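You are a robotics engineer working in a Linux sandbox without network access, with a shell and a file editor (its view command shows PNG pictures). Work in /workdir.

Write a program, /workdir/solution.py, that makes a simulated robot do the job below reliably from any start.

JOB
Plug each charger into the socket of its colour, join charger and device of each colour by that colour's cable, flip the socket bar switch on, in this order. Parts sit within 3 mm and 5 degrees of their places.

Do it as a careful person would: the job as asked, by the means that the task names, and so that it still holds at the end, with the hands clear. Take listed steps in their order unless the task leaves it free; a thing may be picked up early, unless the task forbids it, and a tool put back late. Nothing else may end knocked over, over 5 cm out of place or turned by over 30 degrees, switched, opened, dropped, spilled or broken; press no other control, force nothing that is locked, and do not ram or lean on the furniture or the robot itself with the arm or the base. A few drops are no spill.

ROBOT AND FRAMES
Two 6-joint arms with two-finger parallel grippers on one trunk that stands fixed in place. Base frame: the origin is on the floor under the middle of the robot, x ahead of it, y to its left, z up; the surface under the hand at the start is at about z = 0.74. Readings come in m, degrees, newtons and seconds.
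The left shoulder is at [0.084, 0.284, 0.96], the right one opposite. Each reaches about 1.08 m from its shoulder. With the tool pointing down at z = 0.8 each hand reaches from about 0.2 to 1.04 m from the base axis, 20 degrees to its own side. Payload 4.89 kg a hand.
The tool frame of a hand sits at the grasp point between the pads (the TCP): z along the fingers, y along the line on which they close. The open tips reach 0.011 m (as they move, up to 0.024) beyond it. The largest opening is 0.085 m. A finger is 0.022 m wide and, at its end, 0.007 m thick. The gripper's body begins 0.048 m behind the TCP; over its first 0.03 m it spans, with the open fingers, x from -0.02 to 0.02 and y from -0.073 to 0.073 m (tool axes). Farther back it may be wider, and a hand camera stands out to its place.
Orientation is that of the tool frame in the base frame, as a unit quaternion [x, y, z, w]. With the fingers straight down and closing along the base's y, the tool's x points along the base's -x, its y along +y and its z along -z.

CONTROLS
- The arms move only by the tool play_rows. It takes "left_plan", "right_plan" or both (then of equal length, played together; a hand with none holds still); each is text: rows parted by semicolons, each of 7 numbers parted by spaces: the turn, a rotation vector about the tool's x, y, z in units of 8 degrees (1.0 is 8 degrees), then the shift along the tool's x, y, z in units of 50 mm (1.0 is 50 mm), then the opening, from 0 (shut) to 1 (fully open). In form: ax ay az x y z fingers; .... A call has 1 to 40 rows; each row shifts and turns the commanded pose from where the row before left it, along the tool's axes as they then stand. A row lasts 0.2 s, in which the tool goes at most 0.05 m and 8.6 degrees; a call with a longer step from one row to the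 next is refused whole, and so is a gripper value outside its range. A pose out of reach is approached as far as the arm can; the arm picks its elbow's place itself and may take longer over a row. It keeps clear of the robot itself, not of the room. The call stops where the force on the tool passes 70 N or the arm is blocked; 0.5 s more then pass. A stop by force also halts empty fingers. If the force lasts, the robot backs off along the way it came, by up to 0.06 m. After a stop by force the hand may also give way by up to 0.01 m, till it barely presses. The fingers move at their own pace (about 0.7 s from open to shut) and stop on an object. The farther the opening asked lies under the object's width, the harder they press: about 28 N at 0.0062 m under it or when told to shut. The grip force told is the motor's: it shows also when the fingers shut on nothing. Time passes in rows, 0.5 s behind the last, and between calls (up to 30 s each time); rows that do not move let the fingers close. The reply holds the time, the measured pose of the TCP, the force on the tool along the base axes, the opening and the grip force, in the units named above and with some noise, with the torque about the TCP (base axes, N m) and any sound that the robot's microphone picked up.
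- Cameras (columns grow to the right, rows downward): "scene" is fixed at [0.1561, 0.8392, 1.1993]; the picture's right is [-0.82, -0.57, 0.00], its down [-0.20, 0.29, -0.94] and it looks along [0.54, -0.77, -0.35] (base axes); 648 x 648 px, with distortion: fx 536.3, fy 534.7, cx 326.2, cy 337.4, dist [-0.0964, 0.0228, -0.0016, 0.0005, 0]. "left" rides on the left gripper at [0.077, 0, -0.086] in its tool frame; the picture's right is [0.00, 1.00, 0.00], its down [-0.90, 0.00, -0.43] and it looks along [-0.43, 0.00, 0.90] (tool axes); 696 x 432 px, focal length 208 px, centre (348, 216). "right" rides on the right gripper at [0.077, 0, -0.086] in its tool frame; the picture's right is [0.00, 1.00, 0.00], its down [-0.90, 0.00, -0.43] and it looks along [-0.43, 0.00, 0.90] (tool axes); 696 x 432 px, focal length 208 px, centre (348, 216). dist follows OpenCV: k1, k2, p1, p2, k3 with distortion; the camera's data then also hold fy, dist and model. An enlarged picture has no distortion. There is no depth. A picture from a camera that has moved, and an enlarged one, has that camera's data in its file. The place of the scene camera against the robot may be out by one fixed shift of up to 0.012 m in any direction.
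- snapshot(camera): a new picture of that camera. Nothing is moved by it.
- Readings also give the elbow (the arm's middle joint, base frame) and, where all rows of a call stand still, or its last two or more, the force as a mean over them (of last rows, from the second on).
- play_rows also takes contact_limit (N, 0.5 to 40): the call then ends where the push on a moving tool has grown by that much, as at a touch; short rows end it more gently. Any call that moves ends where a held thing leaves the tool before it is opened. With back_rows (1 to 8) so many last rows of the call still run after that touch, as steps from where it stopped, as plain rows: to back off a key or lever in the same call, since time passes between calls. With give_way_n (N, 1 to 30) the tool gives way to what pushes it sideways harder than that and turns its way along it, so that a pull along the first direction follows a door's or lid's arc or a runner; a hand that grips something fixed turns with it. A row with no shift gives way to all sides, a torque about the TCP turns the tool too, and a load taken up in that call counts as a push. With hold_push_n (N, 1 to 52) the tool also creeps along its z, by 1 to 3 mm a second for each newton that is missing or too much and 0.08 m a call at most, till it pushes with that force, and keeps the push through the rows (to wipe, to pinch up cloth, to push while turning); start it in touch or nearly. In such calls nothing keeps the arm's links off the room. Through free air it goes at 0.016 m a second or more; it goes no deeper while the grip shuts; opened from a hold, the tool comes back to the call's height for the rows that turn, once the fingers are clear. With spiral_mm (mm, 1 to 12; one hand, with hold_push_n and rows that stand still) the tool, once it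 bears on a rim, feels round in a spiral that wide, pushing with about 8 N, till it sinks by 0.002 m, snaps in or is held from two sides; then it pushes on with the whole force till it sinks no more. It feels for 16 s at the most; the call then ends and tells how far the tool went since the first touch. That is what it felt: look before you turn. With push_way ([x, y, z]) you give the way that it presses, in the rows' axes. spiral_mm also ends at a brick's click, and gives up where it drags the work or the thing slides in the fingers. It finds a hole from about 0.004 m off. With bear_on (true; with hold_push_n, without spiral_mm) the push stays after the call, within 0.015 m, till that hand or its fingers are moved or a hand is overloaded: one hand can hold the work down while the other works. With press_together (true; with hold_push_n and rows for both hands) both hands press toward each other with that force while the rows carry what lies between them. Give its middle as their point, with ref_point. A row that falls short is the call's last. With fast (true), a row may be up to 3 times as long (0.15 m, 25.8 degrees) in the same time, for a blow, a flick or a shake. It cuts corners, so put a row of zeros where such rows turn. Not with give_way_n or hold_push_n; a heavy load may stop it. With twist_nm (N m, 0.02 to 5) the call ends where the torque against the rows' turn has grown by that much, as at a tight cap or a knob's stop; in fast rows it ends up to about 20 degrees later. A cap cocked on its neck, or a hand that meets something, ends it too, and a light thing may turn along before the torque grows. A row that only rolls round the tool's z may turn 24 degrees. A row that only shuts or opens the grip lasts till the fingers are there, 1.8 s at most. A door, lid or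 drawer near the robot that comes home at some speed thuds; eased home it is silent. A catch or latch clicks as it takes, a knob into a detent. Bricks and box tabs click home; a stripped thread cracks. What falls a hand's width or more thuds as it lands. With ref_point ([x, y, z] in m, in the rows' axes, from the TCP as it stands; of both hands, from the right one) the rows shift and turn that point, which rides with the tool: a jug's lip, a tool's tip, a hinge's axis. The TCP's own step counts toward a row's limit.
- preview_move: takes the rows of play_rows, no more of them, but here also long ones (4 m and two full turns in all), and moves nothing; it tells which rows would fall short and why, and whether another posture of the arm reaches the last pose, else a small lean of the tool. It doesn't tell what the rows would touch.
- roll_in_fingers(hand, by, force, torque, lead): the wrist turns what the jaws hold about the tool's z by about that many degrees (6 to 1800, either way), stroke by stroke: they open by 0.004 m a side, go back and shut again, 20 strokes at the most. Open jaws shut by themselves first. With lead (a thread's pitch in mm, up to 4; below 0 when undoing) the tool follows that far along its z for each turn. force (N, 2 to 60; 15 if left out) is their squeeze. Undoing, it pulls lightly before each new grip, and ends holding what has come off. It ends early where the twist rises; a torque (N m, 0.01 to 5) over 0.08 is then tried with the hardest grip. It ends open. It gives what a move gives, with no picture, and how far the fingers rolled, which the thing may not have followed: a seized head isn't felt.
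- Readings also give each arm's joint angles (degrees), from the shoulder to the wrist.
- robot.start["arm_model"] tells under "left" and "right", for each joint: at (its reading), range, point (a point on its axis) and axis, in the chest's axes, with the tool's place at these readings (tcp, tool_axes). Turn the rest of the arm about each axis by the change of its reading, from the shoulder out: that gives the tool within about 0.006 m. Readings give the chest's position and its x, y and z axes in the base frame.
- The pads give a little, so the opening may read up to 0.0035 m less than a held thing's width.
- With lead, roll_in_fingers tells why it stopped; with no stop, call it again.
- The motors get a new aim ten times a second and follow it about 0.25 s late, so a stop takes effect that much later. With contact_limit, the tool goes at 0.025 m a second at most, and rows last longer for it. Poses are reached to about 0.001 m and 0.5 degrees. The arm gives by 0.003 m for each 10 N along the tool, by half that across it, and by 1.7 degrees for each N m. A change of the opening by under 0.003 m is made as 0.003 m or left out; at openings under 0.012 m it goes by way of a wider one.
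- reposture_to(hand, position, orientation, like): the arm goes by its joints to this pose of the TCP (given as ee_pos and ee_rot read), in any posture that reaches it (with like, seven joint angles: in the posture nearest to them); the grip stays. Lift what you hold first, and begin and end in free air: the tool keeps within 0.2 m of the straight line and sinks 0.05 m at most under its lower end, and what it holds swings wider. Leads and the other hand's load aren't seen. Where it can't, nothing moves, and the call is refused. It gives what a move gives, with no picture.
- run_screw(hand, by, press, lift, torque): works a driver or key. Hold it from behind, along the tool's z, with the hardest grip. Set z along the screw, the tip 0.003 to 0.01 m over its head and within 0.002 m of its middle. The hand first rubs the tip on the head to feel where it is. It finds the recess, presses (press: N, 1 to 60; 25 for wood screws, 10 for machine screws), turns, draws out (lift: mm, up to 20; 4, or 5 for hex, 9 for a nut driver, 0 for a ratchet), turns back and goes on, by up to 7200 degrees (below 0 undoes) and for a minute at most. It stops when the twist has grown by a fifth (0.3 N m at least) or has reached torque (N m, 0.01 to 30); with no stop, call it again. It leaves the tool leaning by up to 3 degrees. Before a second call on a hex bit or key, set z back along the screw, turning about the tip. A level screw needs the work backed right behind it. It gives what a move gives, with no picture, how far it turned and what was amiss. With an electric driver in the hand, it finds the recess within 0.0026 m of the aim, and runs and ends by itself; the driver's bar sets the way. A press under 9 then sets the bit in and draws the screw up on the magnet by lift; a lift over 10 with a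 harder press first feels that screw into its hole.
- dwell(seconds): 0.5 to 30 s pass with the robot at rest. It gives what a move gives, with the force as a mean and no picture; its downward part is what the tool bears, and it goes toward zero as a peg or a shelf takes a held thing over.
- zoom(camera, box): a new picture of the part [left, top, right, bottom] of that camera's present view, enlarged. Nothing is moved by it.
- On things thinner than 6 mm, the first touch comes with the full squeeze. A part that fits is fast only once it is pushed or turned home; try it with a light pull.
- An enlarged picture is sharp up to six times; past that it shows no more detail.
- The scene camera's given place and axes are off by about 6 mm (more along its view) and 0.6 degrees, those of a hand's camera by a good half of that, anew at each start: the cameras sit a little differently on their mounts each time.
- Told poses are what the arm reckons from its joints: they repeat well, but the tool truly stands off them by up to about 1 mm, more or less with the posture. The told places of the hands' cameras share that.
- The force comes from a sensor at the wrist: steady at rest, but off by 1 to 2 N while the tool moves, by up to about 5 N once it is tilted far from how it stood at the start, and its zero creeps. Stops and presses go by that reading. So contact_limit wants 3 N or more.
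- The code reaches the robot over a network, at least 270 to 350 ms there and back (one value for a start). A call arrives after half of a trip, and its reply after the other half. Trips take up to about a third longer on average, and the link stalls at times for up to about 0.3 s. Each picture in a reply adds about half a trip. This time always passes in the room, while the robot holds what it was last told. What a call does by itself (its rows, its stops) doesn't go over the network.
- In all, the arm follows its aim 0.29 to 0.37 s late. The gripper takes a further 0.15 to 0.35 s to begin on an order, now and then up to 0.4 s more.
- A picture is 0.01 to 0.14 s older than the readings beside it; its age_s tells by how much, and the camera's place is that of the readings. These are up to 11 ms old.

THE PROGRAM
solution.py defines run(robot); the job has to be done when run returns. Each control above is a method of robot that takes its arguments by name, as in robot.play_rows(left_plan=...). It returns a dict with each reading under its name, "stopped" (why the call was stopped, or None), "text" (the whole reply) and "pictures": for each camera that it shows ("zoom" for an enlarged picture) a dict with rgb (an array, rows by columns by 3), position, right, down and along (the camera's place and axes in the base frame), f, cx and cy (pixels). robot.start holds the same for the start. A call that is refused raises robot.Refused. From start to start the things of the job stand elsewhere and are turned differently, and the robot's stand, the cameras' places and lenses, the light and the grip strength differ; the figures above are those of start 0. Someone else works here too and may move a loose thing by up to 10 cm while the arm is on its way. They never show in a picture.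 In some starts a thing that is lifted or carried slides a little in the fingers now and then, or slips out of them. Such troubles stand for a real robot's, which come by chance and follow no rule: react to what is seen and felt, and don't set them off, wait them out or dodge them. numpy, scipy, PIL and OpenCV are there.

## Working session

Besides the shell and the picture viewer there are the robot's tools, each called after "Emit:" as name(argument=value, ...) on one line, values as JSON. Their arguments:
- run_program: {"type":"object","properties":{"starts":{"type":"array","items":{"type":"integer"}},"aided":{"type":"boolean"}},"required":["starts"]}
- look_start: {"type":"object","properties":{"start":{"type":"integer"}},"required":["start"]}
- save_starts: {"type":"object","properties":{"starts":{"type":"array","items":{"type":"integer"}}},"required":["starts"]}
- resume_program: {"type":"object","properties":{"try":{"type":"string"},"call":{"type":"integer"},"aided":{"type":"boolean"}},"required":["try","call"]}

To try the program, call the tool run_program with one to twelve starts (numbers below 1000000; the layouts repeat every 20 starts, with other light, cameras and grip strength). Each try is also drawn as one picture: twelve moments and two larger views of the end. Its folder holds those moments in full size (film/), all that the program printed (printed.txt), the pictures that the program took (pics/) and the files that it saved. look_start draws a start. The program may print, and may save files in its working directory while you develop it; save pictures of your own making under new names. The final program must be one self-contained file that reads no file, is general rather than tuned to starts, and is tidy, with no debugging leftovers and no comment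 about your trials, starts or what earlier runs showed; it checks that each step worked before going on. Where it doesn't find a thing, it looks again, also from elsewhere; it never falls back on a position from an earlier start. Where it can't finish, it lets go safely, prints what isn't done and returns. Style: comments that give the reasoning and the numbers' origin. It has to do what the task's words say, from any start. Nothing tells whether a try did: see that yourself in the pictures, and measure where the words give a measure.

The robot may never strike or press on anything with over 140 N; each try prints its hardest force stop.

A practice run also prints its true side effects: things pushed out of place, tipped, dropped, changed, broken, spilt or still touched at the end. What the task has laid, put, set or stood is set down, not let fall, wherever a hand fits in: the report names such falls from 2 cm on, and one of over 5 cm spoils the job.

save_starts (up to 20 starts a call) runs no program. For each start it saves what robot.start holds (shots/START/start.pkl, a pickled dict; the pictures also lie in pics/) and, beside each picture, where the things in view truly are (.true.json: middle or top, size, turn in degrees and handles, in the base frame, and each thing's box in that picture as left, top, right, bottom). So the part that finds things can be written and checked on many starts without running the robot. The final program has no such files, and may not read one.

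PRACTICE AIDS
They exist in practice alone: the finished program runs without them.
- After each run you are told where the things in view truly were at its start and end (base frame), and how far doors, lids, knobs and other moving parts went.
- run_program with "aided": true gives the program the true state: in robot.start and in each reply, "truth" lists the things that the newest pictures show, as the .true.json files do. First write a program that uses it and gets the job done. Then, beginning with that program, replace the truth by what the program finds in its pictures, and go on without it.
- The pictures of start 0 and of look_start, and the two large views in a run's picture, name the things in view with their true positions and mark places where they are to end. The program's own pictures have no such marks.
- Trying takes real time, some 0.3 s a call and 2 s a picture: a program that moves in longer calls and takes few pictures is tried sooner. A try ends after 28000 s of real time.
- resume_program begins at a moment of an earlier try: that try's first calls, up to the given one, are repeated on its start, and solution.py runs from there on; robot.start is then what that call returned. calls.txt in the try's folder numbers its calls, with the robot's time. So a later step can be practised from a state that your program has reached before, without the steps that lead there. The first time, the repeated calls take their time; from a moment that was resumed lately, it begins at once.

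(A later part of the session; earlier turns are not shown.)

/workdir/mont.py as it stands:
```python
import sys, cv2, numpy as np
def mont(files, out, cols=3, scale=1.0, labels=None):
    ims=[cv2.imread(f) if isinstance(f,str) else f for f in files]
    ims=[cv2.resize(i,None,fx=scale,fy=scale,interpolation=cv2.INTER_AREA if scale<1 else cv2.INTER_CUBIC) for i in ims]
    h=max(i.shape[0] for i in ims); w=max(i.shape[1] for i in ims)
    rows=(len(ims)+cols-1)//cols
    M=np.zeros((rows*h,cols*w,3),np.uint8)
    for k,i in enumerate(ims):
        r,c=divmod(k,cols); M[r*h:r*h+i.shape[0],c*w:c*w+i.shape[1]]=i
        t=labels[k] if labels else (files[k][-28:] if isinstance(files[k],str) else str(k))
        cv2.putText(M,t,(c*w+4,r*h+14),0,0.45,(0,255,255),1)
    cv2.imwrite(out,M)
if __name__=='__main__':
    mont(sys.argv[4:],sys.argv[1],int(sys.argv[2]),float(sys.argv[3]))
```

Emit:
run_program(starts=[5001,5002,5004,5005,5007,5009,5010,5012,5013,5016,5018,5019])

```text
start 5001: the program ran to its end; ended at 399 s after 213 calls; force stops 0; side effects: none; picture: runs/047_start5001/film.png
truly, at the start (base frame, m): red charger middle [0.669, 0.333, 0.775], turned 171.0 degrees; green charger middle [0.657, 0.254, 0.775], turned 171.0 degrees; yellow charger middle [0.575, 0.348, 0.775], turned 171.0 degrees; purple charger middle [0.563, 0.269, 0.775], turned 171.0 degrees; red cable middle [0.634, -0.02, 0.746]; red wide plug middle [0.614, 0.144, 0.748], turned 91.0 degrees; red small plug middle [0.654, 0.143, 0.748], turned 88.0 degrees; green cable middle [0.55, -0.02, 0.746]; green wide plug middle [0.53, 0.144, 0.748], turned 91.0 degrees; green small plug middle [0.57, 0.143, 0.748], turned 87.0 degrees; yellow cable middle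 [0.634, -0.39, 0.746]; yellow wide plug middle [0.614, -0.226, 0.748], turned 91.0 degrees; yellow small plug middle [0.654, -0.227, 0.748], turned 89.0 degrees; purple cable middle [0.55, -0.39, 0.746]; purple wide plug middle [0.53, -0.226, 0.748], turned 91.0 degrees; purple small plug middle [0.57, -0.227, 0.748], turned 89.0 degrees
truly, at the end (base frame, m): red charger middle [0.795, 0.412, 0.782], turned -81.0 degrees; green charger middle [0.734, 0.238, 0.764], turned 165.0 degrees; yellow charger middle [0.795, 0.184, 0.782], turned 71.0 degrees; purple charger middle [0.795, 0.336, 0.782], turned -58.0 degrees; red cable middle [0.634, -0.02, 0.746]; red wide plug middle [0.614, 0.144, 0.748], turned 91.0 degrees; red small plug middle [0.654, 0.143, 0.748], turned 88.0 degrees; green cable middle [0.55, -0.02, 0.746]; green wide plug middle [0.53, 0.144, 0.748], turned 91.0 degrees; green small plug middle [0.57, 0.143, 0.748], turned 87.0 degrees; yellow cable middle [0.634, -0.39, 0.746]; yellow wide plug middle [0.614, -0.226, 0.748], turned 91.0 degrees; yellow small plug middle [0.654, -0.227, 0.748], turned 89.0 degrees; purple cable middle [0.55, -0.39, 0.746]; purple wide plug middle [0.53, -0.226, 0.748], turned 91.0 degrees; purple small plug middle [0.57, -0.227, 0.748], turned 89.0 degrees
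A go at the green charger failed: it slipped out of the fingers.
A go at the green charger failed: the fingers closed to 44.4 mm on the green charger.
A go at the green charger failed: the fingers closed to 44.4 mm on the green charger.
A go at the green charger failed: the fingers closed to 44.4 mm on the green charger.
A go at the green charger failed: the fingers closed to 44.4 mm on the green charger.
A go at the green charger failed: the fingers closed to 45.2 mm on the green charger.
A go at the green charger failed: the fingers closed to 45.6 mm on the green charger.
Stopped: the fingers closed to 45.6 mm on the green charger. Not done: green charger, red wide plug, yellow wide plug, green wide plug, purple wide plug, red small plug, yellow small plug, green small plug, purple small plug, switch.

start 5002: the program ran to its end; ended at 827 s after 403 calls; force stops 0; side effects: none; picture: runs/047_start5002/film.png
truly, at the start (base frame, m): red charger middle [0.752, 0.306, 0.775], turned -179.0 degrees; green charger middle [0.754, 0.226, 0.775], turned -179.0 degrees; yellow charger middle [0.657, 0.303, 0.775], turned -179.0 degrees; purple charger middle [0.659, 0.223, 0.775], turned -179.0 degrees; red cable middle [0.684, -0.07, 0.746]; red wide plug middle [0.664, 0.094, 0.748], turned 91.0 degrees; red small plug middle [0.704, 0.093, 0.748], turned 88.0 degrees; green cable middle [0.6, -0.07, 0.746]; green wide plug middle [0.58, 0.094, 0.748], turned 91.0 degrees; green small plug middle [0.62, 0.093, 0.748], turned 87.0 degrees; yellow cable middle [0.684, -0.44, 0.746]; yellow wide plug middle [0.664, -0.276, 0.748], turned 91.0 degrees; yellow small plug middle [0.704, -0.277, 0.748], turned 89.0 degrees; purple cable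 middle [0.6, -0.44, 0.746]; purple wide plug middle [0.58, -0.276, 0.748], turned 91.0 degrees; purple small plug middle [0.62, -0.277, 0.748], turned 89.0 degrees
truly, at the end (base frame, m): red charger middle [0.845, 0.362, 0.781], turned -5.0 degrees; green charger middle [0.845, 0.21, 0.782], turned -59.0 degrees; yellow charger middle [0.845, 0.134, 0.781], turned 1.0 degrees; purple charger middle [0.845, 0.286, 0.782], turned -59.0 degrees; red cable middle [0.642, 0.203, 0.763]; red wide plug middle [0.798, 0.362, 0.781], turned 15.0 degrees; red small plug middle [0.746, 0.007, 0.775], turned 31.0 degrees; green cable middle [0.655, 0.036, 0.762]; green wide plug middle [0.798, 0.21, 0.782], turned 105.0 degrees; green small plug middle [0.746, -0.182, 0.775], turned 74.0 degrees; yellow cable middle [0.651, -0.084, 0.765]; yellow wide plug middle [0.798, 0.134, 0.781], turned 67.0 degrees; yellow small plug middle [0.746, -0.277, 0.782], turned -7.0 degrees; purple cable middle [0.639, 0.093, 0.764]; purple wide plug middle [0.798, 0.286, 0.781], turned 47.0 degrees; purple small plug middle [0.746, -0.088, 0.785], turned -2.0 degrees

start 5004: the program ran to its end; ended at 996 s after 461 calls; force stops 0; side effects: none; picture: runs/047_start5004/film.png
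truly, at the start (base frame, m): red charger middle [0.693, 0.362, 0.775], turned -172.0 degrees; green charger middle [0.704, 0.283, 0.775], turned -172.0 degrees; yellow charger middle [0.599, 0.35, 0.775], turned -172.0 degrees; purple charger middle [0.61, 0.27, 0.775], turned -172.0 degrees; red cable middle [0.634, -0.02, 0.746]; red wide plug middle [0.614, 0.144, 0.748], turned 91.0 degrees; red small plug middle [0.654, 0.143, 0.748], turned 88.0 degrees; green cable middle [0.55, -0.02, 0.746]; green wide plug middle [0.53, 0.144, 0.748], turned 91.0 degrees; green small plug middle [0.57, 0.143, 0.748], turned 87.0 degrees; yellow cable middle [0.634, -0.39, 0.746]; yellow wide plug middle [0.614, -0.226, 0.748], turned 91.0 degrees; yellow small plug middle [0.654, -0.227, 0.748], turned 89.0 degrees; purple cable middle [0.55, -0.39, 0.746]; purple wide plug middle [0.53, -0.226, 0.748], turned 91.0 degrees; purple small plug middle [0.57, -0.227, 0.748], turned 89.0 degrees
truly, at the end (base frame, m): red charger middle [0.795, 0.412, 0.782], turned -83.0 degrees; green charger middle [0.795, 0.26, 0.782], turned -79.0 degrees; yellow charger middle [0.795, 0.184, 0.781], turned 8.0 degrees; purple charger middle [0.795, 0.336, 0.781], turned -8.0 degrees; red cable middle [0.59, 0.248, 0.763]; red wide plug middle [0.748, 0.412, 0.781], turned -54.0 degrees; red small plug middle [0.711, 0.062, 0.775], turned 0.0 degrees; green cable middle [0.607, 0.093, 0.762]; green wide plug middle [0.748, 0.26, 0.781], turned -55.0 degrees; green small plug middle [0.706, -0.126, 0.775], turned 60.0 degrees; yellow cable middle [0.602, -0.029, 0.762]; yellow wide plug middle [0.748, 0.184, 0.781], turned 1.0 degrees; yellow small plug middle [0.703, -0.221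, 0.782], turned -25.0 degrees; purple cable middle [0.594, 0.141, 0.764]; purple wide plug middle [0.748, 0.336, 0.781], turned -21.0 degrees; purple small plug middle [0.709, -0.032, 0.785], turned 16.0 degrees
A go at the red charger failed: it slipped out of the fingers.

start 5005: the program ran to its end; ended at 846 s after 405 calls; force stops 0; side effects: none; picture: runs/047_start5005/film.png
truly, at the start (base frame, m): red charger middle [0.607, 0.35, 0.775], turned -180.0 degrees; green charger middle [0.607, 0.27, 0.775], turned -180.0 degrees; yellow charger middle [0.512, 0.35, 0.775], turned -180.0 degrees; purple charger middle [0.512, 0.27, 0.775], turned 180.0 degrees; red cable middle [0.584, -0.02, 0.746]; red wide plug middle [0.564, 0.144, 0.748], turned 91.0 degrees; red small plug middle [0.604, 0.143, 0.748], turned 88.0 degrees; green cable middle [0.5, -0.02, 0.746]; green wide plug middle [0.48, 0.144, 0.748], turned 91.0 degrees; green small plug middle [0.52, 0.143, 0.748], turned 87.0 degrees; yellow cable middle [0.584, -0.39, 0.746]; yellow wide plug middle [0.564, -0.226, 0.748], turned 91.0 degrees; yellow small plug middle [0.604, -0.227, 0.748], turned 89.0 degrees; purple cable middle [0.5, -0.39, 0.746]; purple wide plug middle [0.48, -0.226, 0.748], turned 91.0 degrees; purple small plug middle [0.52, -0.227, 0.748], turned 89.0 degrees
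truly, at the end (base frame, m): red charger middle [0.745, 0.412, 0.782], turned 86.0 degrees; green charger middle [0.745, 0.26, 0.781], turned -28.0 degrees; yellow charger middle [0.745, 0.184, 0.781], turned -57.0 degrees; purple charger middle [0.745, 0.336, 0.781], turned -1.0 degrees; red cable middle [0.563, 0.232, 0.764]; red wide plug middle [0.698, 0.412, 0.782], turned -64.0 degrees; red small plug middle [0.654, 0.053, 0.775], turned -40.0 degrees; green cable middle [0.569, 0.103, 0.766]; green wide plug middle [0.698, 0.26, 0.781], turned 3.0 degrees; green small plug middle [0.65, -0.135, 0.775], turned 14.0 degrees; yellow cable middle [0.552, -0.033, 0.763]; yellow wide plug middle [0.698, 0.184, 0.781], turned -69.0 degrees; yellow small plug middle [0.647, -0.229, 0.782], turned -1.0 degrees; purple cable middle [0.541, 0.147, 0.765]; purple wide plug middle [0.698, 0.336, 0.781], turned 33.0 degrees; purple small plug middle [0.653, -0.04, 0.785], turned 14.0 degrees

start 5007: the program ran to its end; ended at 824 s after 398 calls; force stops 0; side effects: none; picture: runs/047_start5007/film.png
truly, at the start (base frame, m): red charger middle [0.708, 0.341, 0.775], turned 167.0 degrees; green charger middle [0.69, 0.263, 0.775], turned 167.0 degrees; yellow charger middle [0.615, 0.362, 0.775], turned 167.0 degrees; purple charger middle [0.597, 0.284, 0.775], turned 167.0 degrees; red cable middle [0.634, -0.02, 0.746]; red wide plug middle [0.614, 0.144, 0.748], turned 91.0 degrees; red small plug middle [0.654, 0.143, 0.748], turned 88.0 degrees; green cable middle [0.55, -0.02, 0.746]; green wide plug middle [0.53, 0.144, 0.748], turned 91.0 degrees; green small plug middle [0.57, 0.143, 0.748], turned 87.0 degrees; yellow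 cable middle [0.634, -0.39, 0.746]; yellow wide plug middle [0.614, -0.226, 0.748], turned 91.0 degrees; yellow small plug middle [0.654, -0.227, 0.748], turned 89.0 degrees; purple cable middle [0.55, -0.39, 0.746]; purple wide plug middle [0.53, -0.226, 0.748], turned 91.0 degrees; purple small plug middle [0.57, -0.227, 0.748], turned 89.0 degrees
truly, at the end (base frame, m): red charger middle [0.795, 0.412, 0.781], turned 1.0 degrees; green charger middle [0.795, 0.26, 0.781], turned -45.0 degrees; yellow charger middle [0.795, 0.184, 0.781], turned 45.0 degrees; purple charger middle [0.795, 0.336, 0.781], turned 6.0 degrees; red cable middle [0.592, 0.254, 0.762]; red wide plug middle [0.748, 0.412, 0.781], turned -27.0 degrees; red small plug middle [0.691, 0.057, 0.775], turned 38.0 degrees; green cable middle [0.602, 0.085, 0.761]; green wide plug middle [0.748, 0.26, 0.781], turned -48.0 degrees; green small plug middle [0.692, -0.132, 0.775], turned 70.0 degrees; yellow cable middle [0.602, -0.039, 0.767]; yellow wide plug middle [0.748, 0.184, 0.781], turned -13.0 degrees; yellow small plug middle [0.692, -0.226, 0.782], turned 11.0 degrees; purple cable middle [0.588, 0.143, 0.764]; purple wide plug middle [0.748, 0.336, 0.781], turned 15.0 degrees; purple small plug middle [0.692, -0.038, 0.785], turned 8.0 degrees

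start 5009: the program ran to its end; ended at 871 s after 414 calls; force stops 0; side effects: none; picture: runs/047_start5009/film.png
truly, at the start (base frame, m): red charger middle [0.737, 0.348, 0.775], turned 176.0 degrees; green charger middle [0.732, 0.269, 0.775], turned 176.0 degrees; yellow charger middle [0.642, 0.354, 0.775], turned 176.0 degrees; purple charger middle [0.637, 0.275, 0.775], turned 176.0 degrees; red cable middle [0.684, -0.02, 0.746]; red wide plug middle [0.664, 0.144, 0.748], turned 91.0 degrees; red small plug middle [0.704, 0.143, 0.748], turned 88.0 degrees; green cable middle [0.6, -0.02, 0.746]; green wide plug middle [0.58, 0.144, 0.748], turned 91.0 degrees; green small plug middle [0.62, 0.143, 0.748], turned 87.0 degrees; yellow cable middle [0.684, -0.39, 0.746]; yellow wide plug middle [0.664, -0.226, 0.748], turned 91.0 degrees; yellow small plug middle [0.704, -0.227, 0.748], turned 89.0 degrees; purple cable middle [0.6, -0.39, 0.746]; purple wide plug middle [0.58, -0.226, 0.748], turned 91.0 degrees; purple small plug middle [0.62, -0.227, 0.748], turned 89.0 degrees
truly, at the end (base frame, m): red charger middle [0.845, 0.412, 0.781], turned 0.0 degrees; green charger middle [0.845, 0.26, 0.782], turned -84.0 degrees; yellow charger middle [0.845, 0.184, 0.781], turned -67.0 degrees; purple charger middle [0.845, 0.336, 0.781], turned -10.0 degrees; red cable middle [0.642, 0.253, 0.763]; red wide plug middle [0.798, 0.412, 0.781], turned 25.0 degrees; red small plug middle [0.742, 0.056, 0.775], turned -28.0 degrees; green cable middle [0.654, 0.088, 0.762]; green wide plug middle [0.798, 0.26, 0.782], turned 156.0 degrees; green small plug middle [0.744, -0.132, 0.775], turned 14.0 degrees; yellow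 cable middle [0.65, -0.035, 0.765]; yellow wide plug middle [0.798, 0.184, 0.781], turned -14.0 degrees; yellow small plug middle [0.744, -0.226, 0.782], turned 9.0 degrees; purple cable middle [0.638, 0.143, 0.764]; purple wide plug middle [0.798, 0.336, 0.781], turned 48.0 degrees; purple small plug middle [0.744, -0.037, 0.785], turned -15.0 degrees

start 5010: the program ran to its end; ended at 981 s after 446 calls; force stops 0; side effects: none; picture: runs/047_start5010/film.png
truly, at the start (base frame, m): red charger middle [0.823, 0.279, 0.775], turned 178.0 degrees; green charger middle [0.82, 0.199, 0.775], turned 178.0 degrees; yellow charger middle [0.728, 0.282, 0.775], turned 178.0 degrees; purple charger middle [0.725, 0.202, 0.775], turned 178.0 degrees; red cable middle [0.734, -0.07, 0.746]; red wide plug middle [0.714, 0.094, 0.748], turned 91.0 degrees; red small plug middle [0.754, 0.093, 0.748], turned 88.0 degrees; green cable middle [0.65, -0.07, 0.746]; green wide plug middle [0.63, 0.094, 0.748], turned 91.0 degrees; green small plug middle [0.67, 0.093, 0.748], turned 87.0 degrees; yellow cable middle [0.734, -0.44, 0.746]; yellow wide plug middle [0.714, -0.276, 0.748], turned 91.0 degrees; yellow small plug middle [0.754, -0.277, 0.748], turned 89.0 degrees; purple cable middle [0.65, -0.44, 0.746]; purple wide plug middle [0.63, -0.276, 0.748], turned 91.0 degrees; purple small plug middle [0.67, -0.277, 0.748], turned 89.0 degrees
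truly, at the end (base frame, m): red charger middle [0.895, 0.362, 0.782], turned -61.0 degrees; green charger middle [0.895, 0.21, 0.781], turned 14.0 degrees; yellow charger middle [0.894, 0.134, 0.781], turned 3.0 degrees; purple charger middle [0.895, 0.286, 0.782], turned 60.0 degrees; red cable middle [0.692, 0.201, 0.761]; red wide plug middle [0.848, 0.362, 0.781], turned 0.0 degrees; red small plug middle [0.798, 0.008, 0.775], turned 43.0 degrees; green cable middle [0.705, 0.027, 0.761]; green wide plug middle [0.848, 0.21, 0.78], turned 26.0 degrees; green small plug middle [0.799, -0.183, 0.775], turned -70.0 degrees; yellow cable middle [0.698, -0.072, 0.761]; yellow wide plug middle [0.848, 0.134, 0.779], turned -5.0 degrees; yellow small plug middle [0.798, -0.276, 0.782], turned 56.0 degrees; purple cable middle [0.693, 0.098, 0.763]; purple wide plug middle [0.848, 0.286, 0.781], turned 13.0 degrees; purple small plug middle [0.798, -0.088, 0.785], turned 20.0 degrees

start 5012: the program ran to its end; ended at 888 s after 409 calls; force stops 0; side effects: none; picture: runs/047_start5012/film.png
truly, at the start (base frame, m): red charger middle [0.776, 0.308, 0.775], turned 174.0 degrees; green charger middle [0.768, 0.229, 0.775], turned 174.0 degrees; yellow charger middle [0.682, 0.318, 0.775], turned 174.0 degrees; purple charger middle [0.673, 0.239, 0.775], turned 174.0 degrees; red cable middle [0.684, -0.07, 0.746]; red wide plug middle [0.664, 0.094, 0.748], turned 91.0 degrees; red small plug middle [0.704, 0.093, 0.748], turned 88.0 degrees; green cable middle [0.6, -0.07, 0.746]; green wide plug middle [0.58, 0.094, 0.748], turned 91.0 degrees; green small plug middle [0.62, 0.093, 0.748], turned 87.0 degrees; yellow cable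 middle [0.677, -0.446, 0.746]; yellow wide plug middle [0.665, -0.281, 0.748], turned 88.0 degrees; yellow small plug middle [0.705, -0.284, 0.748], turned 86.0 degrees; purple cable middle [0.593, -0.442, 0.746]; purple wide plug middle [0.581, -0.277, 0.748], turned 88.0 degrees; purple small plug middle [0.621, -0.28, 0.748], turned 86.0 degrees
truly, at the end (base frame, m): red charger middle [0.845, 0.362, 0.781], turned -41.0 degrees; green charger middle [0.845, 0.21, 0.782], turned -44.0 degrees; yellow charger middle [0.845, 0.134, 0.781], turned -49.0 degrees; purple charger middle [0.845, 0.286, 0.781], turned 3.0 degrees; red cable middle [0.659, 0.179, 0.764]; red wide plug middle [0.798, 0.362, 0.781], turned 2.0 degrees; red small plug middle [0.752, 0.002, 0.775], turned -48.0 degrees; green cable middle [0.669, 0.05, 0.766]; green wide plug middle [0.798, 0.21, 0.781], turned -20.0 degrees; green small plug middle [0.751, -0.187, 0.775], turned 11.0 degrees; yellow cable middle [0.654, -0.087, 0.766]; yellow wide plug middle [0.798, 0.134, 0.781], turned -23.0 degrees; yellow small plug middle [0.749, -0.282, 0.782], turned -1.0 degrees; purple cable middle [0.642, 0.095, 0.766]; purple wide plug middle [0.798, 0.286, 0.781], turned 104.0 degrees; purple small plug middle [0.752, -0.094, 0.785], turned 29.0 degrees

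start 5013: the program ran to its end; ended at 926 s after 436 calls; force stops 0; side effects: none; picture: runs/047_start5013/film.png
truly, at the start (base frame, m): red charger middle [0.714, 0.306, 0.775], turned -177.0 degrees; green charger middle [0.718, 0.226, 0.775], turned -177.0 degrees; yellow charger middle [0.619, 0.301, 0.775], turned -177.0 degrees; purple charger middle [0.623, 0.221, 0.775], turned -177.0 degrees; red cable middle [0.684, -0.07, 0.746]; red wide plug middle [0.664, 0.094, 0.748], turned 91.0 degrees; red small plug middle [0.704, 0.093, 0.748], turned 88.0 degrees; green cable middle [0.6, -0.07, 0.746]; green wide plug middle [0.58, 0.094, 0.748], turned 91.0 degrees; green small plug middle [0.62, 0.093, 0.748], turned 87.0 degrees; yellow cable middle [0.684, -0.44, 0.746]; yellow wide plug middle [0.664, -0.276, 0.748], turned 91.0 degrees; yellow small plug middle [0.704, -0.277, 0.748], turned 89.0 degrees; purple cable middle [0.6, -0.44, 0.746]; purple wide plug middle [0.58, -0.276, 0.748], turned 91.0 degrees; purple small plug middle [0.62, -0.277, 0.748], turned 89.0 degrees
truly, at the end (base frame, m): red charger middle [0.845, 0.362, 0.782], turned -15.0 degrees; green charger middle [0.845, 0.21, 0.782], turned -66.0 degrees; yellow charger middle [0.845, 0.134, 0.781], turned -7.0 degrees; purple charger middle [0.845, 0.286, 0.782], turned 64.0 degrees; red cable middle [0.641, 0.2, 0.763]; red wide plug middle [0.798, 0.362, 0.781], turned 51.0 degrees; red small plug middle [0.762, 0.012, 0.775], turned -1.0 degrees; green cable middle [0.657, 0.045, 0.761]; green wide plug middle [0.798, 0.21, 0.781], turned 36.0 degrees; green small plug middle [0.754, -0.177, 0.775], turned 5.0 degrees; yellow cable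 middle [0.649, -0.076, 0.761]; yellow wide plug middle [0.798, 0.134, 0.779], turned -6.0 degrees; yellow small plug middle [0.749, -0.272, 0.782], turned 56.0 degrees; purple cable middle [0.644, 0.091, 0.764]; purple wide plug middle [0.798, 0.286, 0.781], turned -15.0 degrees; purple small plug middle [0.758, -0.083, 0.785], turned 30.0 degrees

start 5016: the program ran to its end; ended at 851 s after 407 calls; force stops 0; side effects: none; picture: runs/047_start5016/film.png
truly, at the start (base frame, m): red charger middle [0.671, 0.347, 0.775], turned -172.0 degrees; green charger middle [0.682, 0.268, 0.775], turned -172.0 degrees; yellow charger middle [0.577, 0.333, 0.775], turned -172.0 degrees; purple charger middle [0.588, 0.254, 0.775], turned -172.0 degrees; red cable middle [0.634, -0.02, 0.746]; red wide plug middle [0.614, 0.144, 0.748], turned 91.0 degrees; red small plug middle [0.654, 0.143, 0.748], turned 88.0 degrees; green cable middle [0.55, -0.02, 0.746]; green wide plug middle [0.53, 0.144, 0.748], turned 91.0 degrees; green small plug middle [0.57, 0.143, 0.748], turned 87.0 degrees; yellow cable middle [0.634, -0.39, 0.746]; yellow wide plug middle [0.614, -0.226, 0.748], turned 91.0 degrees; yellow small plug middle [0.654, -0.227, 0.748], turned 89.0 degrees; purple cable middle [0.55, -0.39, 0.746]; purple wide plug middle [0.53, -0.226, 0.748], turned 91.0 degrees; purple small plug middle [0.57, -0.227, 0.748], turned 89.0 degrees
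truly, at the end (base frame, m): red charger middle [0.795, 0.412, 0.781], turned -2.0 degrees; green charger middle [0.795, 0.26, 0.782], turned -46.0 degrees; yellow charger middle [0.795, 0.184, 0.781], turned -1.0 degrees; purple charger middle [0.795, 0.336, 0.782], turned -4.0 degrees; red cable middle [0.609, 0.234, 0.764]; red wide plug middle [0.748, 0.412, 0.781], turned -13.0 degrees; red small plug middle [0.702, 0.057, 0.775], turned -23.0 degrees; green cable middle [0.618, 0.105, 0.765]; green wide plug middle [0.748, 0.26, 0.781], turned 56.0 degrees; green small plug middle [0.701, -0.131, 0.775], turned 63.0 degrees; yellow cable middle [0.602, -0.032, 0.764]; yellow wide plug middle [0.748, 0.184, 0.781], turned 79.0 degrees; yellow small plug middle [0.699, -0.226, 0.782], turned 23.0 degrees; purple cable middle [0.59, 0.148, 0.765]; purple wide plug middle [0.748, 0.336, 0.781], turned -66.0 degrees; purple small plug middle [0.702, -0.037, 0.785], turned 4.0 degrees

start 5018: the program ran to its end; ended at 926 s after 431 calls; force stops 0; side effects: none; picture: runs/047_start5018/film.png
truly, at the start (base frame, m): red charger middle [0.829, 0.291, 0.775], turned 171.0 degrees; green charger middle [0.817, 0.212, 0.775], turned 171.0 degrees; yellow charger middle [0.735, 0.306, 0.775], turned 171.0 degrees; purple charger middle [0.723, 0.227, 0.775], turned 171.0 degrees; red cable middle [0.734, -0.07, 0.746]; red wide plug middle [0.714, 0.094, 0.748], turned 91.0 degrees; red small plug middle [0.754, 0.093, 0.748], turned 88.0 degrees; green cable middle [0.65, -0.07, 0.746]; green wide plug middle [0.63, 0.094, 0.748], turned 91.0 degrees; green small plug middle [0.67, 0.093, 0.748], turned 87.0 degrees; yellow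 cable middle [0.734, -0.44, 0.746]; yellow wide plug middle [0.714, -0.276, 0.748], turned 91.0 degrees; yellow small plug middle [0.754, -0.277, 0.748], turned 89.0 degrees; purple cable middle [0.65, -0.44, 0.746]; purple wide plug middle [0.63, -0.276, 0.748], turned 91.0 degrees; purple small plug middle [0.67, -0.277, 0.748], turned 89.0 degrees
truly, at the end (base frame, m): red charger middle [0.895, 0.362, 0.782], turned -72.0 degrees; green charger middle [0.895, 0.21, 0.781], turned 0.0 degrees; yellow charger middle [0.895, 0.134, 0.781], turned 4.0 degrees; purple charger middle [0.895, 0.286, 0.781], turned -39.0 degrees; red cable middle [0.689, 0.201, 0.761]; red wide plug middle [0.848, 0.362, 0.782], turned 83.0 degrees; red small plug middle [0.792, 0.007, 0.775], turned 1.0 degrees; green cable middle [0.703, 0.026, 0.761]; green wide plug middle [0.848, 0.21, 0.781], turned 34.0 degrees; green small plug middle [0.795, -0.182, 0.775], turned 64.0 degrees; yellow cable middle [0.696, -0.071, 0.762]; yellow wide plug middle [0.848, 0.134, 0.781], turned -4.0 degrees; yellow small plug middle [0.794, -0.277, 0.782], turned 7.0 degrees; purple cable middle [0.691, 0.097, 0.763]; purple wide plug middle [0.848, 0.286, 0.781], turned -46.0 degrees; purple small plug middle [0.794, -0.089, 0.785], turned 12.0 degrees

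start 5019: the program ran to its end; ended at 866 s after 422 calls; force stops 0; side effects: none; picture: runs/047_start5019/film.png
truly, at the start (base frame, m): red charger middle [0.698, 0.342, 0.775], turned -178.0 degrees; green charger middle [0.7, 0.262, 0.775], turned -178.0 degrees; yellow charger middle [0.603, 0.339, 0.775], turned -178.0 degrees; purple charger middle [0.605, 0.259, 0.775], turned -178.0 degrees; red cable middle [0.634, -0.02, 0.746]; red wide plug middle [0.614, 0.144, 0.748], turned 91.0 degrees; red small plug middle [0.654, 0.143, 0.748], turned 88.0 degrees; green cable middle [0.55, -0.02, 0.746]; green wide plug middle [0.53, 0.144, 0.748], turned 91.0 degrees; green small plug middle [0.57, 0.143, 0.748], turned 87.0 degrees; yellow cable middle [0.634, -0.39, 0.746]; yellow wide plug middle [0.614, -0.226, 0.748], turned 91.0 degrees; yellow small plug middle [0.654, -0.227, 0.748], turned 89.0 degrees; purple cable middle [0.55, -0.39, 0.746]; purple wide plug middle [0.53, -0.226, 0.748], turned 91.0 degrees; purple small plug middle [0.57, -0.227, 0.748], turned 89.0 degrees
truly, at the end (base frame, m): red charger middle [0.795, 0.412, 0.781], turned 3.0 degrees; green charger middle [0.795, 0.26, 0.781], turned 24.0 degrees; yellow charger middle [0.795, 0.184, 0.781], turned -3.0 degrees; purple charger middle [0.795, 0.336, 0.781], turned 29.0 degrees; red cable middle [0.592, 0.254, 0.763]; red wide plug middle [0.748, 0.412, 0.781], turned 13.0 degrees; red small plug middle [0.692, 0.057, 0.775], turned 40.0 degrees; green cable middle [0.603, 0.085, 0.763]; green wide plug middle [0.748, 0.26, 0.781], turned 57.0 degrees; green small plug middle [0.693, -0.132, 0.775], turned 13.0 degrees; yellow cable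 middle [0.601, -0.037, 0.765]; yellow wide plug middle [0.748, 0.184, 0.781], turned -28.0 degrees; yellow small plug middle [0.691, -0.226, 0.782], turned 46.0 degrees; purple cable middle [0.588, 0.142, 0.764]; purple wide plug middle [0.748, 0.336, 0.781], turned -7.0 degrees; purple small plug middle [0.693, -0.038, 0.785], turned 38.0 degrees
A go at the purple charger failed: a finger met something beside the purple charger.
```

```bash
cd /workdir && cat cl.py | head -40; python3 cl.py 047_start5001 | tail -70 | cut -c1-200; tail -120 runs/047_start5001/calls.txt | cut -c1-160 | head -130
```

```text
import glob,json,sys,numpy as np
d='runs/'+sys.argv[1]
fs=sorted(glob.glob(d+'/pics/*_zoom.json'),key=lambda s:int(s.split('/')[-1].split('_')[0]))
calls=[l.split() for l in open(d+'/calls.txt')]
z=[c for c in calls if c[-1]=='zoom']
print(len(fs),len(z))
for k,(f,c) in enumerate(zip(fs,z)):
    j=json.load(open(f))
    print('c%s %ss p%s'%(c[0],c[1],f.split('/')[-1][:3]), np.round(np.array(j['position'])*1000).astype(int), round(j['f']), end=' | ')
    if k%3==2: print()
69 69
c2 1.8s p002 [ 448  251 1151] 208 | c4 4.3s p004 [ 449 -250 1151] 208 | c7 9.8s p008 [ 577 -128 1003] 582 | 
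c9 12.0s p010 [ 577  -58 1003] 582 | c11 14.9s p013 [ 637 -238  989] 403 | c13 17.9s p015 [ 473 -129  958] 565 | 
c15 21.1s p018 [638 -18 988] 401 | c17 24.0s p020 [ 527 -167 1002] 638 | c19 26.5s p023 [ 533 -129 1143] 977 | 
c21 33.5s p026 [ 511 -129 1143] 358 | c24 43.0s p030 [ 606  193 1002] 579 | c26 45.1s p033 [ 606  263 1003] 582 | 
c28 48.0s p035 [666  82 987] 401 | c30 51.1s p038 [503 193 958] 562 | c32 54.2s p040 [666 302 988] 400 | 
c34 57.1s p043 [ 555  153 1002] 641 | c36 59.6s p045 [ 562  193 1143] 966 | c38 64.2s p048 [ 540  194 1142] 358 | 
c40 70.5s p051 [682 157 925] 1248 | c42 72.7s p053 [682 217 925] 1248 | c44 75.0s p055 [682 232 925] 1248 | 
c46 77.1s p058 [682 292 925] 1248 | c48 79.3s p060 [681 308 925] 1248 | c50 81.4s p062 [682 367 924] 1248 | 
c52 83.6s p065 [684 385 925] 1248 | c54 85.7s p067 [685 445 924] 1248 | c56 89.8s p070 [ 539  193 1141] 358 | 
c58 94.6s p072 [579 317 962] 493 | c60 97.0s p075 [588 377 962] 706 | c65 106.9s p081 [628 413 897] 551 | 
c69 112.9s p086 [686 414 882] 551 | c72 117.4s p090 [695 414 883] 551 | c80 136.9s p100 [ 535  195 1140] 358 | 
c82 142.1s p103 [568 239 964] 489 | c84 144.4s p105 [577 298 963] 700 | c92 160.5s p115 [ 539  192 1142] 358 | 
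c94 165.4s p117 [657 183 938] 448 | c96 168.2s p119 [639 246 941] 633 | c103 182.5s p128 [ 540  192 1143] 358 | 
c105 187.9s p130 [487 330 968] 493 | c107 190.3s p132 [497 390 965] 700 | c112 201.1s p138 [628 185 922] 551 | 
c116 208.1s p143 [685 185 881] 548 | c119 212.5s p146 [695 185 883] 548 | c127 233.5s p156 [ 536  195 1140] 358 | 
c129 237.6s p158 [473 251 966] 493 | c131 239.9s p161 [484 312 963] 697 | c136 250.3s p166 [628 337 897] 551 | 
c140 256.3s p171 [684 337 881] 548 | c143 260.6s p174 [694 337 882] 548 | c151 278.8s p183 [ 535  194 1139] 358 | 
c153 283.5s p186 [647 187 961] 473 | c155 285.9s p188 [638 251 939] 670 | c157 290.1s p190 [651 194 939] 478 | 
c159 292.6s p192 [638 254 939] 686 | c166 306.7s p200 [ 539  192 1143] 358 | c168 310.9s p202 [659 186 938] 456 | 
c170 313.4s p204 [642 249 940] 644 | c177 327.9s p212 [ 539  192 1143] 358 | c179 332.9s p215 [660 188 938] 461 | 
c181 335.5s p217 [644 250 941] 655 | c183 339.6s p219 [651 199 941] 499 | c185 342.0s p221 [643 258 939] 717 | 
c192 357.0s p229 [ 540  192 1142] 358 | c194 361.5s p231 [662 190 937] 466 | c196 363.8s p233 [646 252 941] 655 | 
c203 378.0s p241 [ 540  193 1143] 358 | c205 382.3s p243 [652 193 960] 491 | c207 384.8s p245 [646 258 938] 700 | 
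94 165.4 s zoom
95 167.8 s play_rows
96 168.2 s zoom
97 170.3 s play_rows
98 172.9 s play_rows
99 175.1 s play_rows
100 177.2 s play_rows
101 178.9 s play_rows
102 182.2 s play_rows
103 182.5 s zoom
104 187.5 s play_rows
105 187.9 s zoom
106 189.9 s play_rows
107 190.3 s zoom
108 192.3 s play_rows
109 194.9 s play_rows
110 197.2 s play_rows
111 200.8 s play_rows
112 201.1 s zoom
113 203.3 s play_rows
114 206.1 s play_rows
115 207.8 s play_rows
116 208.1 s zoom
117 209.9 s play_rows
118 212.0 s play_rows
119 212.5 s zoom
120 214.7 s play_rows
121 222.2 s play_rows
122 225.4 s play_rows
123 227.2 s play_rows
124 229.2 s play_rows
125 230.8 s play_rows
126 233.2 s play_rows
127 233.5 s zoom
128 237.3 s play_rows
129 237.6 s zoom
130 239.6 s play_rows
131 239.9 s zoom
132 242.0 s play_rows
133 244.6 s play_rows
134 247.0 s play_rows
135 250.0 s play_rows
136 250.3 s zoom
137 252.6 s play_rows
138 254.3 s play_rows
139 255.9 s play_rows
140 256.3 s zoom
141 258.1 s play_rows
142 260.3 s play_rows
143 260.6 s zoom
144 262.9 s play_rows
145 267.1 s play_rows
146 270.3 s play_rows
147 272.1 s play_rows
148 274.2 s play_rows
149 275.8 s play_rows
150 278.4 s play_rows
151 278.8 s zoom
152 283.1 s play_rows
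153 283.5 s zoom
154 285.6 s play_rows
155 285.9 s zoom
156 289.7 s play_rows
157 290.1 s zoom
158 292.2 s play_rows
159 292.6 s zoom
160 294.7 s play_rows
161 297.3 s play_rows
162 299.6 s play_rows
163 301.3 s play_rows
164 303.1 s play_rows
165 306.4 s play_rows
166 306.7 s zoom
167 310.6 s play_rows
168 310.9 s zoom
169 312.9 s play_rows
170 313.4 s zoom
171 315.5 s play_rows
172 318.1 s play_rows
173 320.3 s play_rows
174 322.8 s play_rows
175 324.6 s play_rows
176 327.6 s play_rows
177 327.9 s zoom
178 332.6 s play_rows
179 332.9 s zoom
180 335.2 s play_rows
181 335.5 s zoom
182 339.3 s play_rows
183 339.6 s zoom
184 341.7 s play_rows
185 342.0 s zoom
186 344.2 s play_rows
187 346.8 s play_rows
188 349.2 s play_rows
189 351.7 s play_rows
190 353.4 s play_rows
191 356.7 s play_rows
192 357.0 s zoom
193 361.2 s play_rows
194 361.5 s zoom
195 363.5 s play_rows
196 363.8 s zoom
197 365.9 s play_rows
198 368.5 s play_rows
199 370.7 s play_rows
200 372.7 s play_rows
201 374.5 s play_rows
202 377.7 s play_rows
203 378.0 s zoom
204 382.0 s play_rows
205 382.3 s zoom
206 384.4 s play_rows
207 384.8 s zoom
208 386.9 s play_rows
209 389.4 s play_rows
210 391.8 s play_rows
211 393.9 s play_rows
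212 395.8 s play_rows
213 399.1 s play_rows
```

View /workdir/runs/047_start5001/film.png

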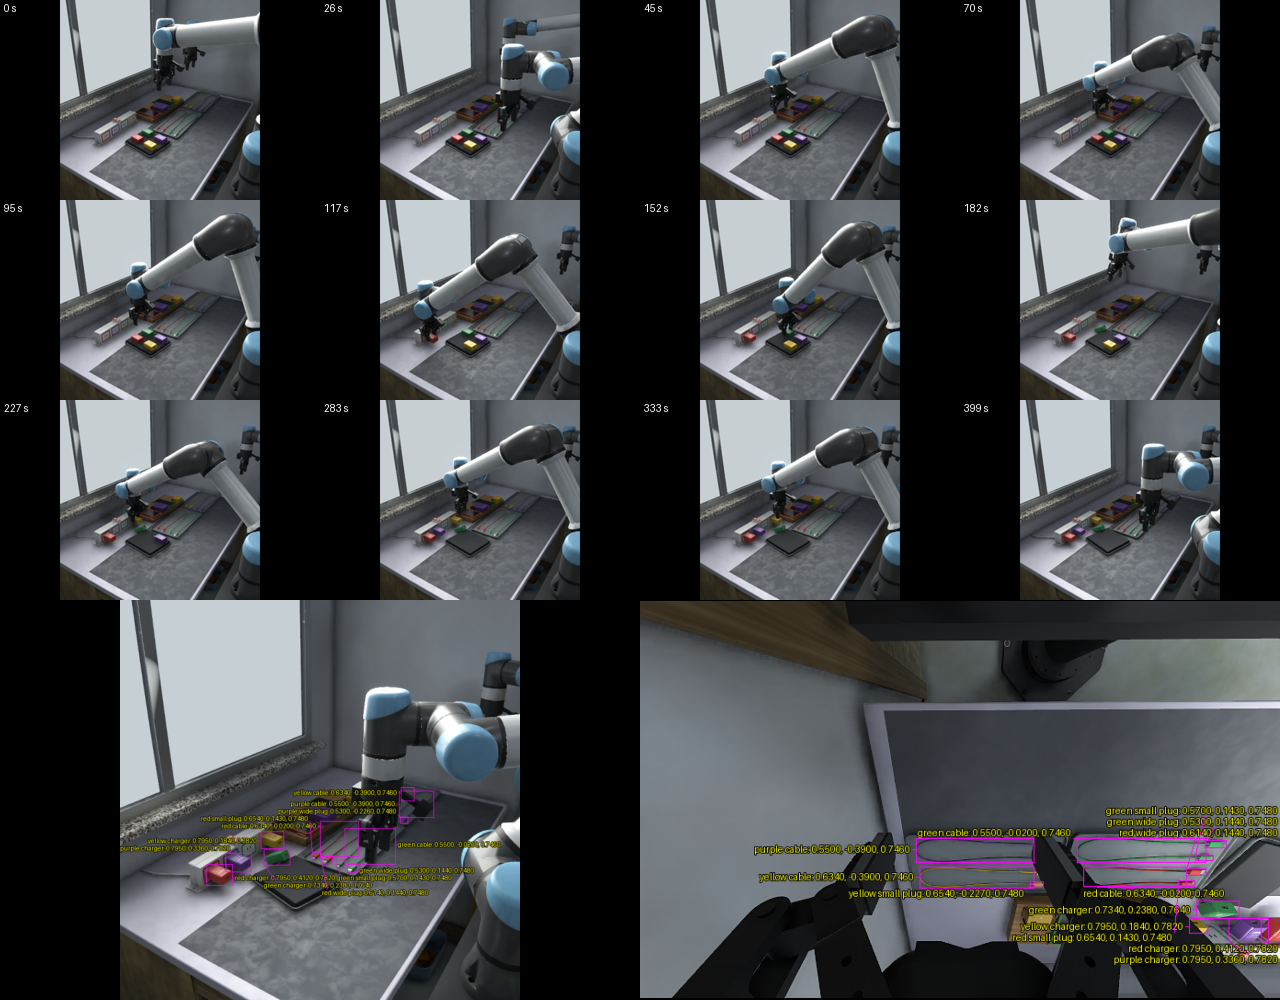

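```bash
cd /workdir && P=runs/047_start5001/pics; python3 mont.py tmp/chk.png 3 0.75 $P/115_zoom.png $P/117_zoom.png $P/119_zoom.png $P/186_zoom.png $P/188_zoom.png $P/190_zoom.png $P/192_zoom.png $P/202_zoom.png $P/204_zoom.png $P/231_zoom.png $P/243_zoom.png $P/245_zoom.png; cat mock.py | head -80; ls tmp/*.py | tail -30
```

```text
import sys,os,pickle,numpy as np
sys.path.insert(0,'/workdir/src'); import sol; from sol import *
st=pickle.load(open('/workdir/shots/0/start.pkl','rb')); os.chdir('/workdir/tmp')
sh=np.array([float(sys.argv[1]),float(sys.argv[2]),0,0,0,0]); P=lambda x,y,z,yaw=0:np.array([x,y,z,yaw,0,0.])+sh
W={('red',CHARGER):P(667,340,775,-10),('green',CHARGER):P(653,261,775,-10),('yellow',CHARGER):P(574,357,775,-10),('purple',CHARGER):P(560,279,775,-10),
('green',WIDE):P(530,144,748,90),('green',SMALL):P(570,144,748,90),('red',WIDE):P(614,144,748,90),('red',SMALL):P(654,144,748,90),
('purple',WIDE):P(530,-226,748,90),('purple',SMALL):P(570,-226,748,90),('yellow',WIDE):P(614,-226,748,90),('yellow',SMALL):P(654,-226,748,90),('red',ROCKER):P(838,298,820)}
class R:
    class Refused(Exception): pass
    start=st; t=0; calls=0; pressed=False; bear=None
    def __init__(s):
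        s.h={k:dict(p=np.array(st[k+'_ee_pos'])*1000,R=Rotation.from_quat(st[k+'_ee_rot']).as_matrix(),o=85,held=None) for k in('left','right')}
    def reply(s,stopped=None,text=''):
        s.calls+=1; s.t+=.8; r=dict(t=round(s.t,1),stopped=stopped,text=text)
        for k,h in s.h.items(): r.update({k+'_ee_pos':h['p']/1000,k+'_ee_rot':Rotation.from_matrix(h['R']).as_quat(),k+'_opening':h['o']/1000,k+'_contact_force':[0,0,40*(s.bear==k)],k+'_ft_torque':[0,0,0]})
        return r
    def play_rows(s,**kw):
        side='left' if 'left_plan' in kw else 'right'; h=s.h[side]; rows=np.array([[float(v) for v in r.split()] for r in kw[side+'_plan'].split(';')]); assert len(rows)<=40
        stop=None;text=''; s.bear=side if 'bear_on' in kw else (None if s.bear==side else s.bear)
        if 'contact_limit' in kw and (rows[:,:6]!=0).any() and not (h['o']>50) and kw['contact_limit']!=8: rows=rows[:-3]; stop='touch'
        for r in rows:
            assert np.linalg.norm(r[:3])*8<=8.6 and np.linalg.norm(r[3:6])<=1 and 0<=r[6]<=1,r
            h['p']=h['p']+h['R']@r[3:6]*50; h['R']=h['R']@Rotation.from_rotvec(r[:3]*8,degrees=True).as_matrix(); s.t+=.2
            if h['held']: k,a,b=h['held']; W[k]=np.r_[h['p']+h['R']@b,angles(h['R']@a)]
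            if r[6]>0: h['held']=None; h['o']=r[6]*85
            elif not h['held']:
                h['o']=0
                for k,p in W.items():
                    if k[1] is not ROCKER and np.linalg.norm(p[:3]-h['p'])<25: h['held']=(k,h['R'].T@turned(*p[3:]),h['R'].T@(p[:3]-h['p'])); h['o']=k[1].body[1]
        if 'hold_push_n' in kw and h['held'] and 'spiral_mm' not in kw and kw['hold_push_n']<10: h['p']=h['p']+h['R']@np.array(kw['push_way'])*(h['held'][0][1].nose[0]-.4); text='heard: snap'
        if stop and np.linalg.norm(h['p']-W['red',ROCKER][:3])<50: s.pressed=True
        return s.reply(stop,text)
    def zoom(s,camera,box):
        h=s.h[camera]; A=h['R']@CAMERA_AXES; assert 0<=box[0]<box[2]<=696 and 0<=box[1]<box[3]<=432,box; s.t+=.5
        return dict(pictures=dict(zoom=dict(rgb=np.full((4,4,3),100,np.uint8),position=(h['p']+h['R']@CAMERA)/1000,right=A[:,0],down=A[:,1],along=A[:,2],f=208,cx=348,cy=216)))
r=R()
sol.middle_of_things=lambda v,side:(np.array([700,200]) if side>0 else np.array([685,-130]))+sh[:2]
sol.solve_mount=lambda *a:np.zeros(6)
sol.find_board=lambda v:Area(P(778,-86,768),np.array([92.5,196]))
sol.find_device=lambda v,b,c:P(701,dict(red=57,purple=-38,green=-133,yellow=-228)[c],778)
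sol.find_rests=lambda v,b:np.r_[grid((9,35),1)+[843,-32],grid((33,33),1)+[818,-228]]+sh[:2]
sol.find_sockets=lambda v:{c:P(814,y,779) for c,y in dict(yellow=185,green=261,purple=337,red=413).items()}
sol.find_clearings=lambda v,r:grid((30,200),2)+[430,-150]+sh[:2]
sol.spot=lambda v,c,k,glare=False:[level(W[c,k],W[c,k][3])]
sol.search=lambda v,parts,poses,shifts,band=3:poses[len(poses)//2]
sol.fit=lambda v,parts,pose,l,o,tag=None:(pose+([0,0,0,0,-6 if r.pressed else 6,0] if tag=='rocker' else np.zeros(6)),1)
View.shows=lambda s,p:True; View.mask=lambda s,c,glare=False:np.ones((4,4))
Hand.note=lambda s,o:None
run(r); print(r.calls)
tmp/ed42.py
tmp/ed43.py
tmp/ed44.py
tmp/ed45.py
tmp/ed46.py
tmp/ed47.py
tmp/ed48.py
tmp/ed49.py
tmp/ed50.py
tmp/ed51.py
tmp/ed52.py
tmp/edlib.py
tmp/f.py
tmp/final_before.py
tmp/held4402.py
tmp/k2.py
tmp/lab.py
tmp/lab2.py
tmp/lab3.py
tmp/lab4.py
tmp/lay.py
tmp/mess.py
tmp/probe.py
tmp/probe_sag.py
tmp/probe_truth.py
tmp/sp.py
tmp/st1.py
tmp/st2.py
tmp/st3.py
tmp/st4.py
```

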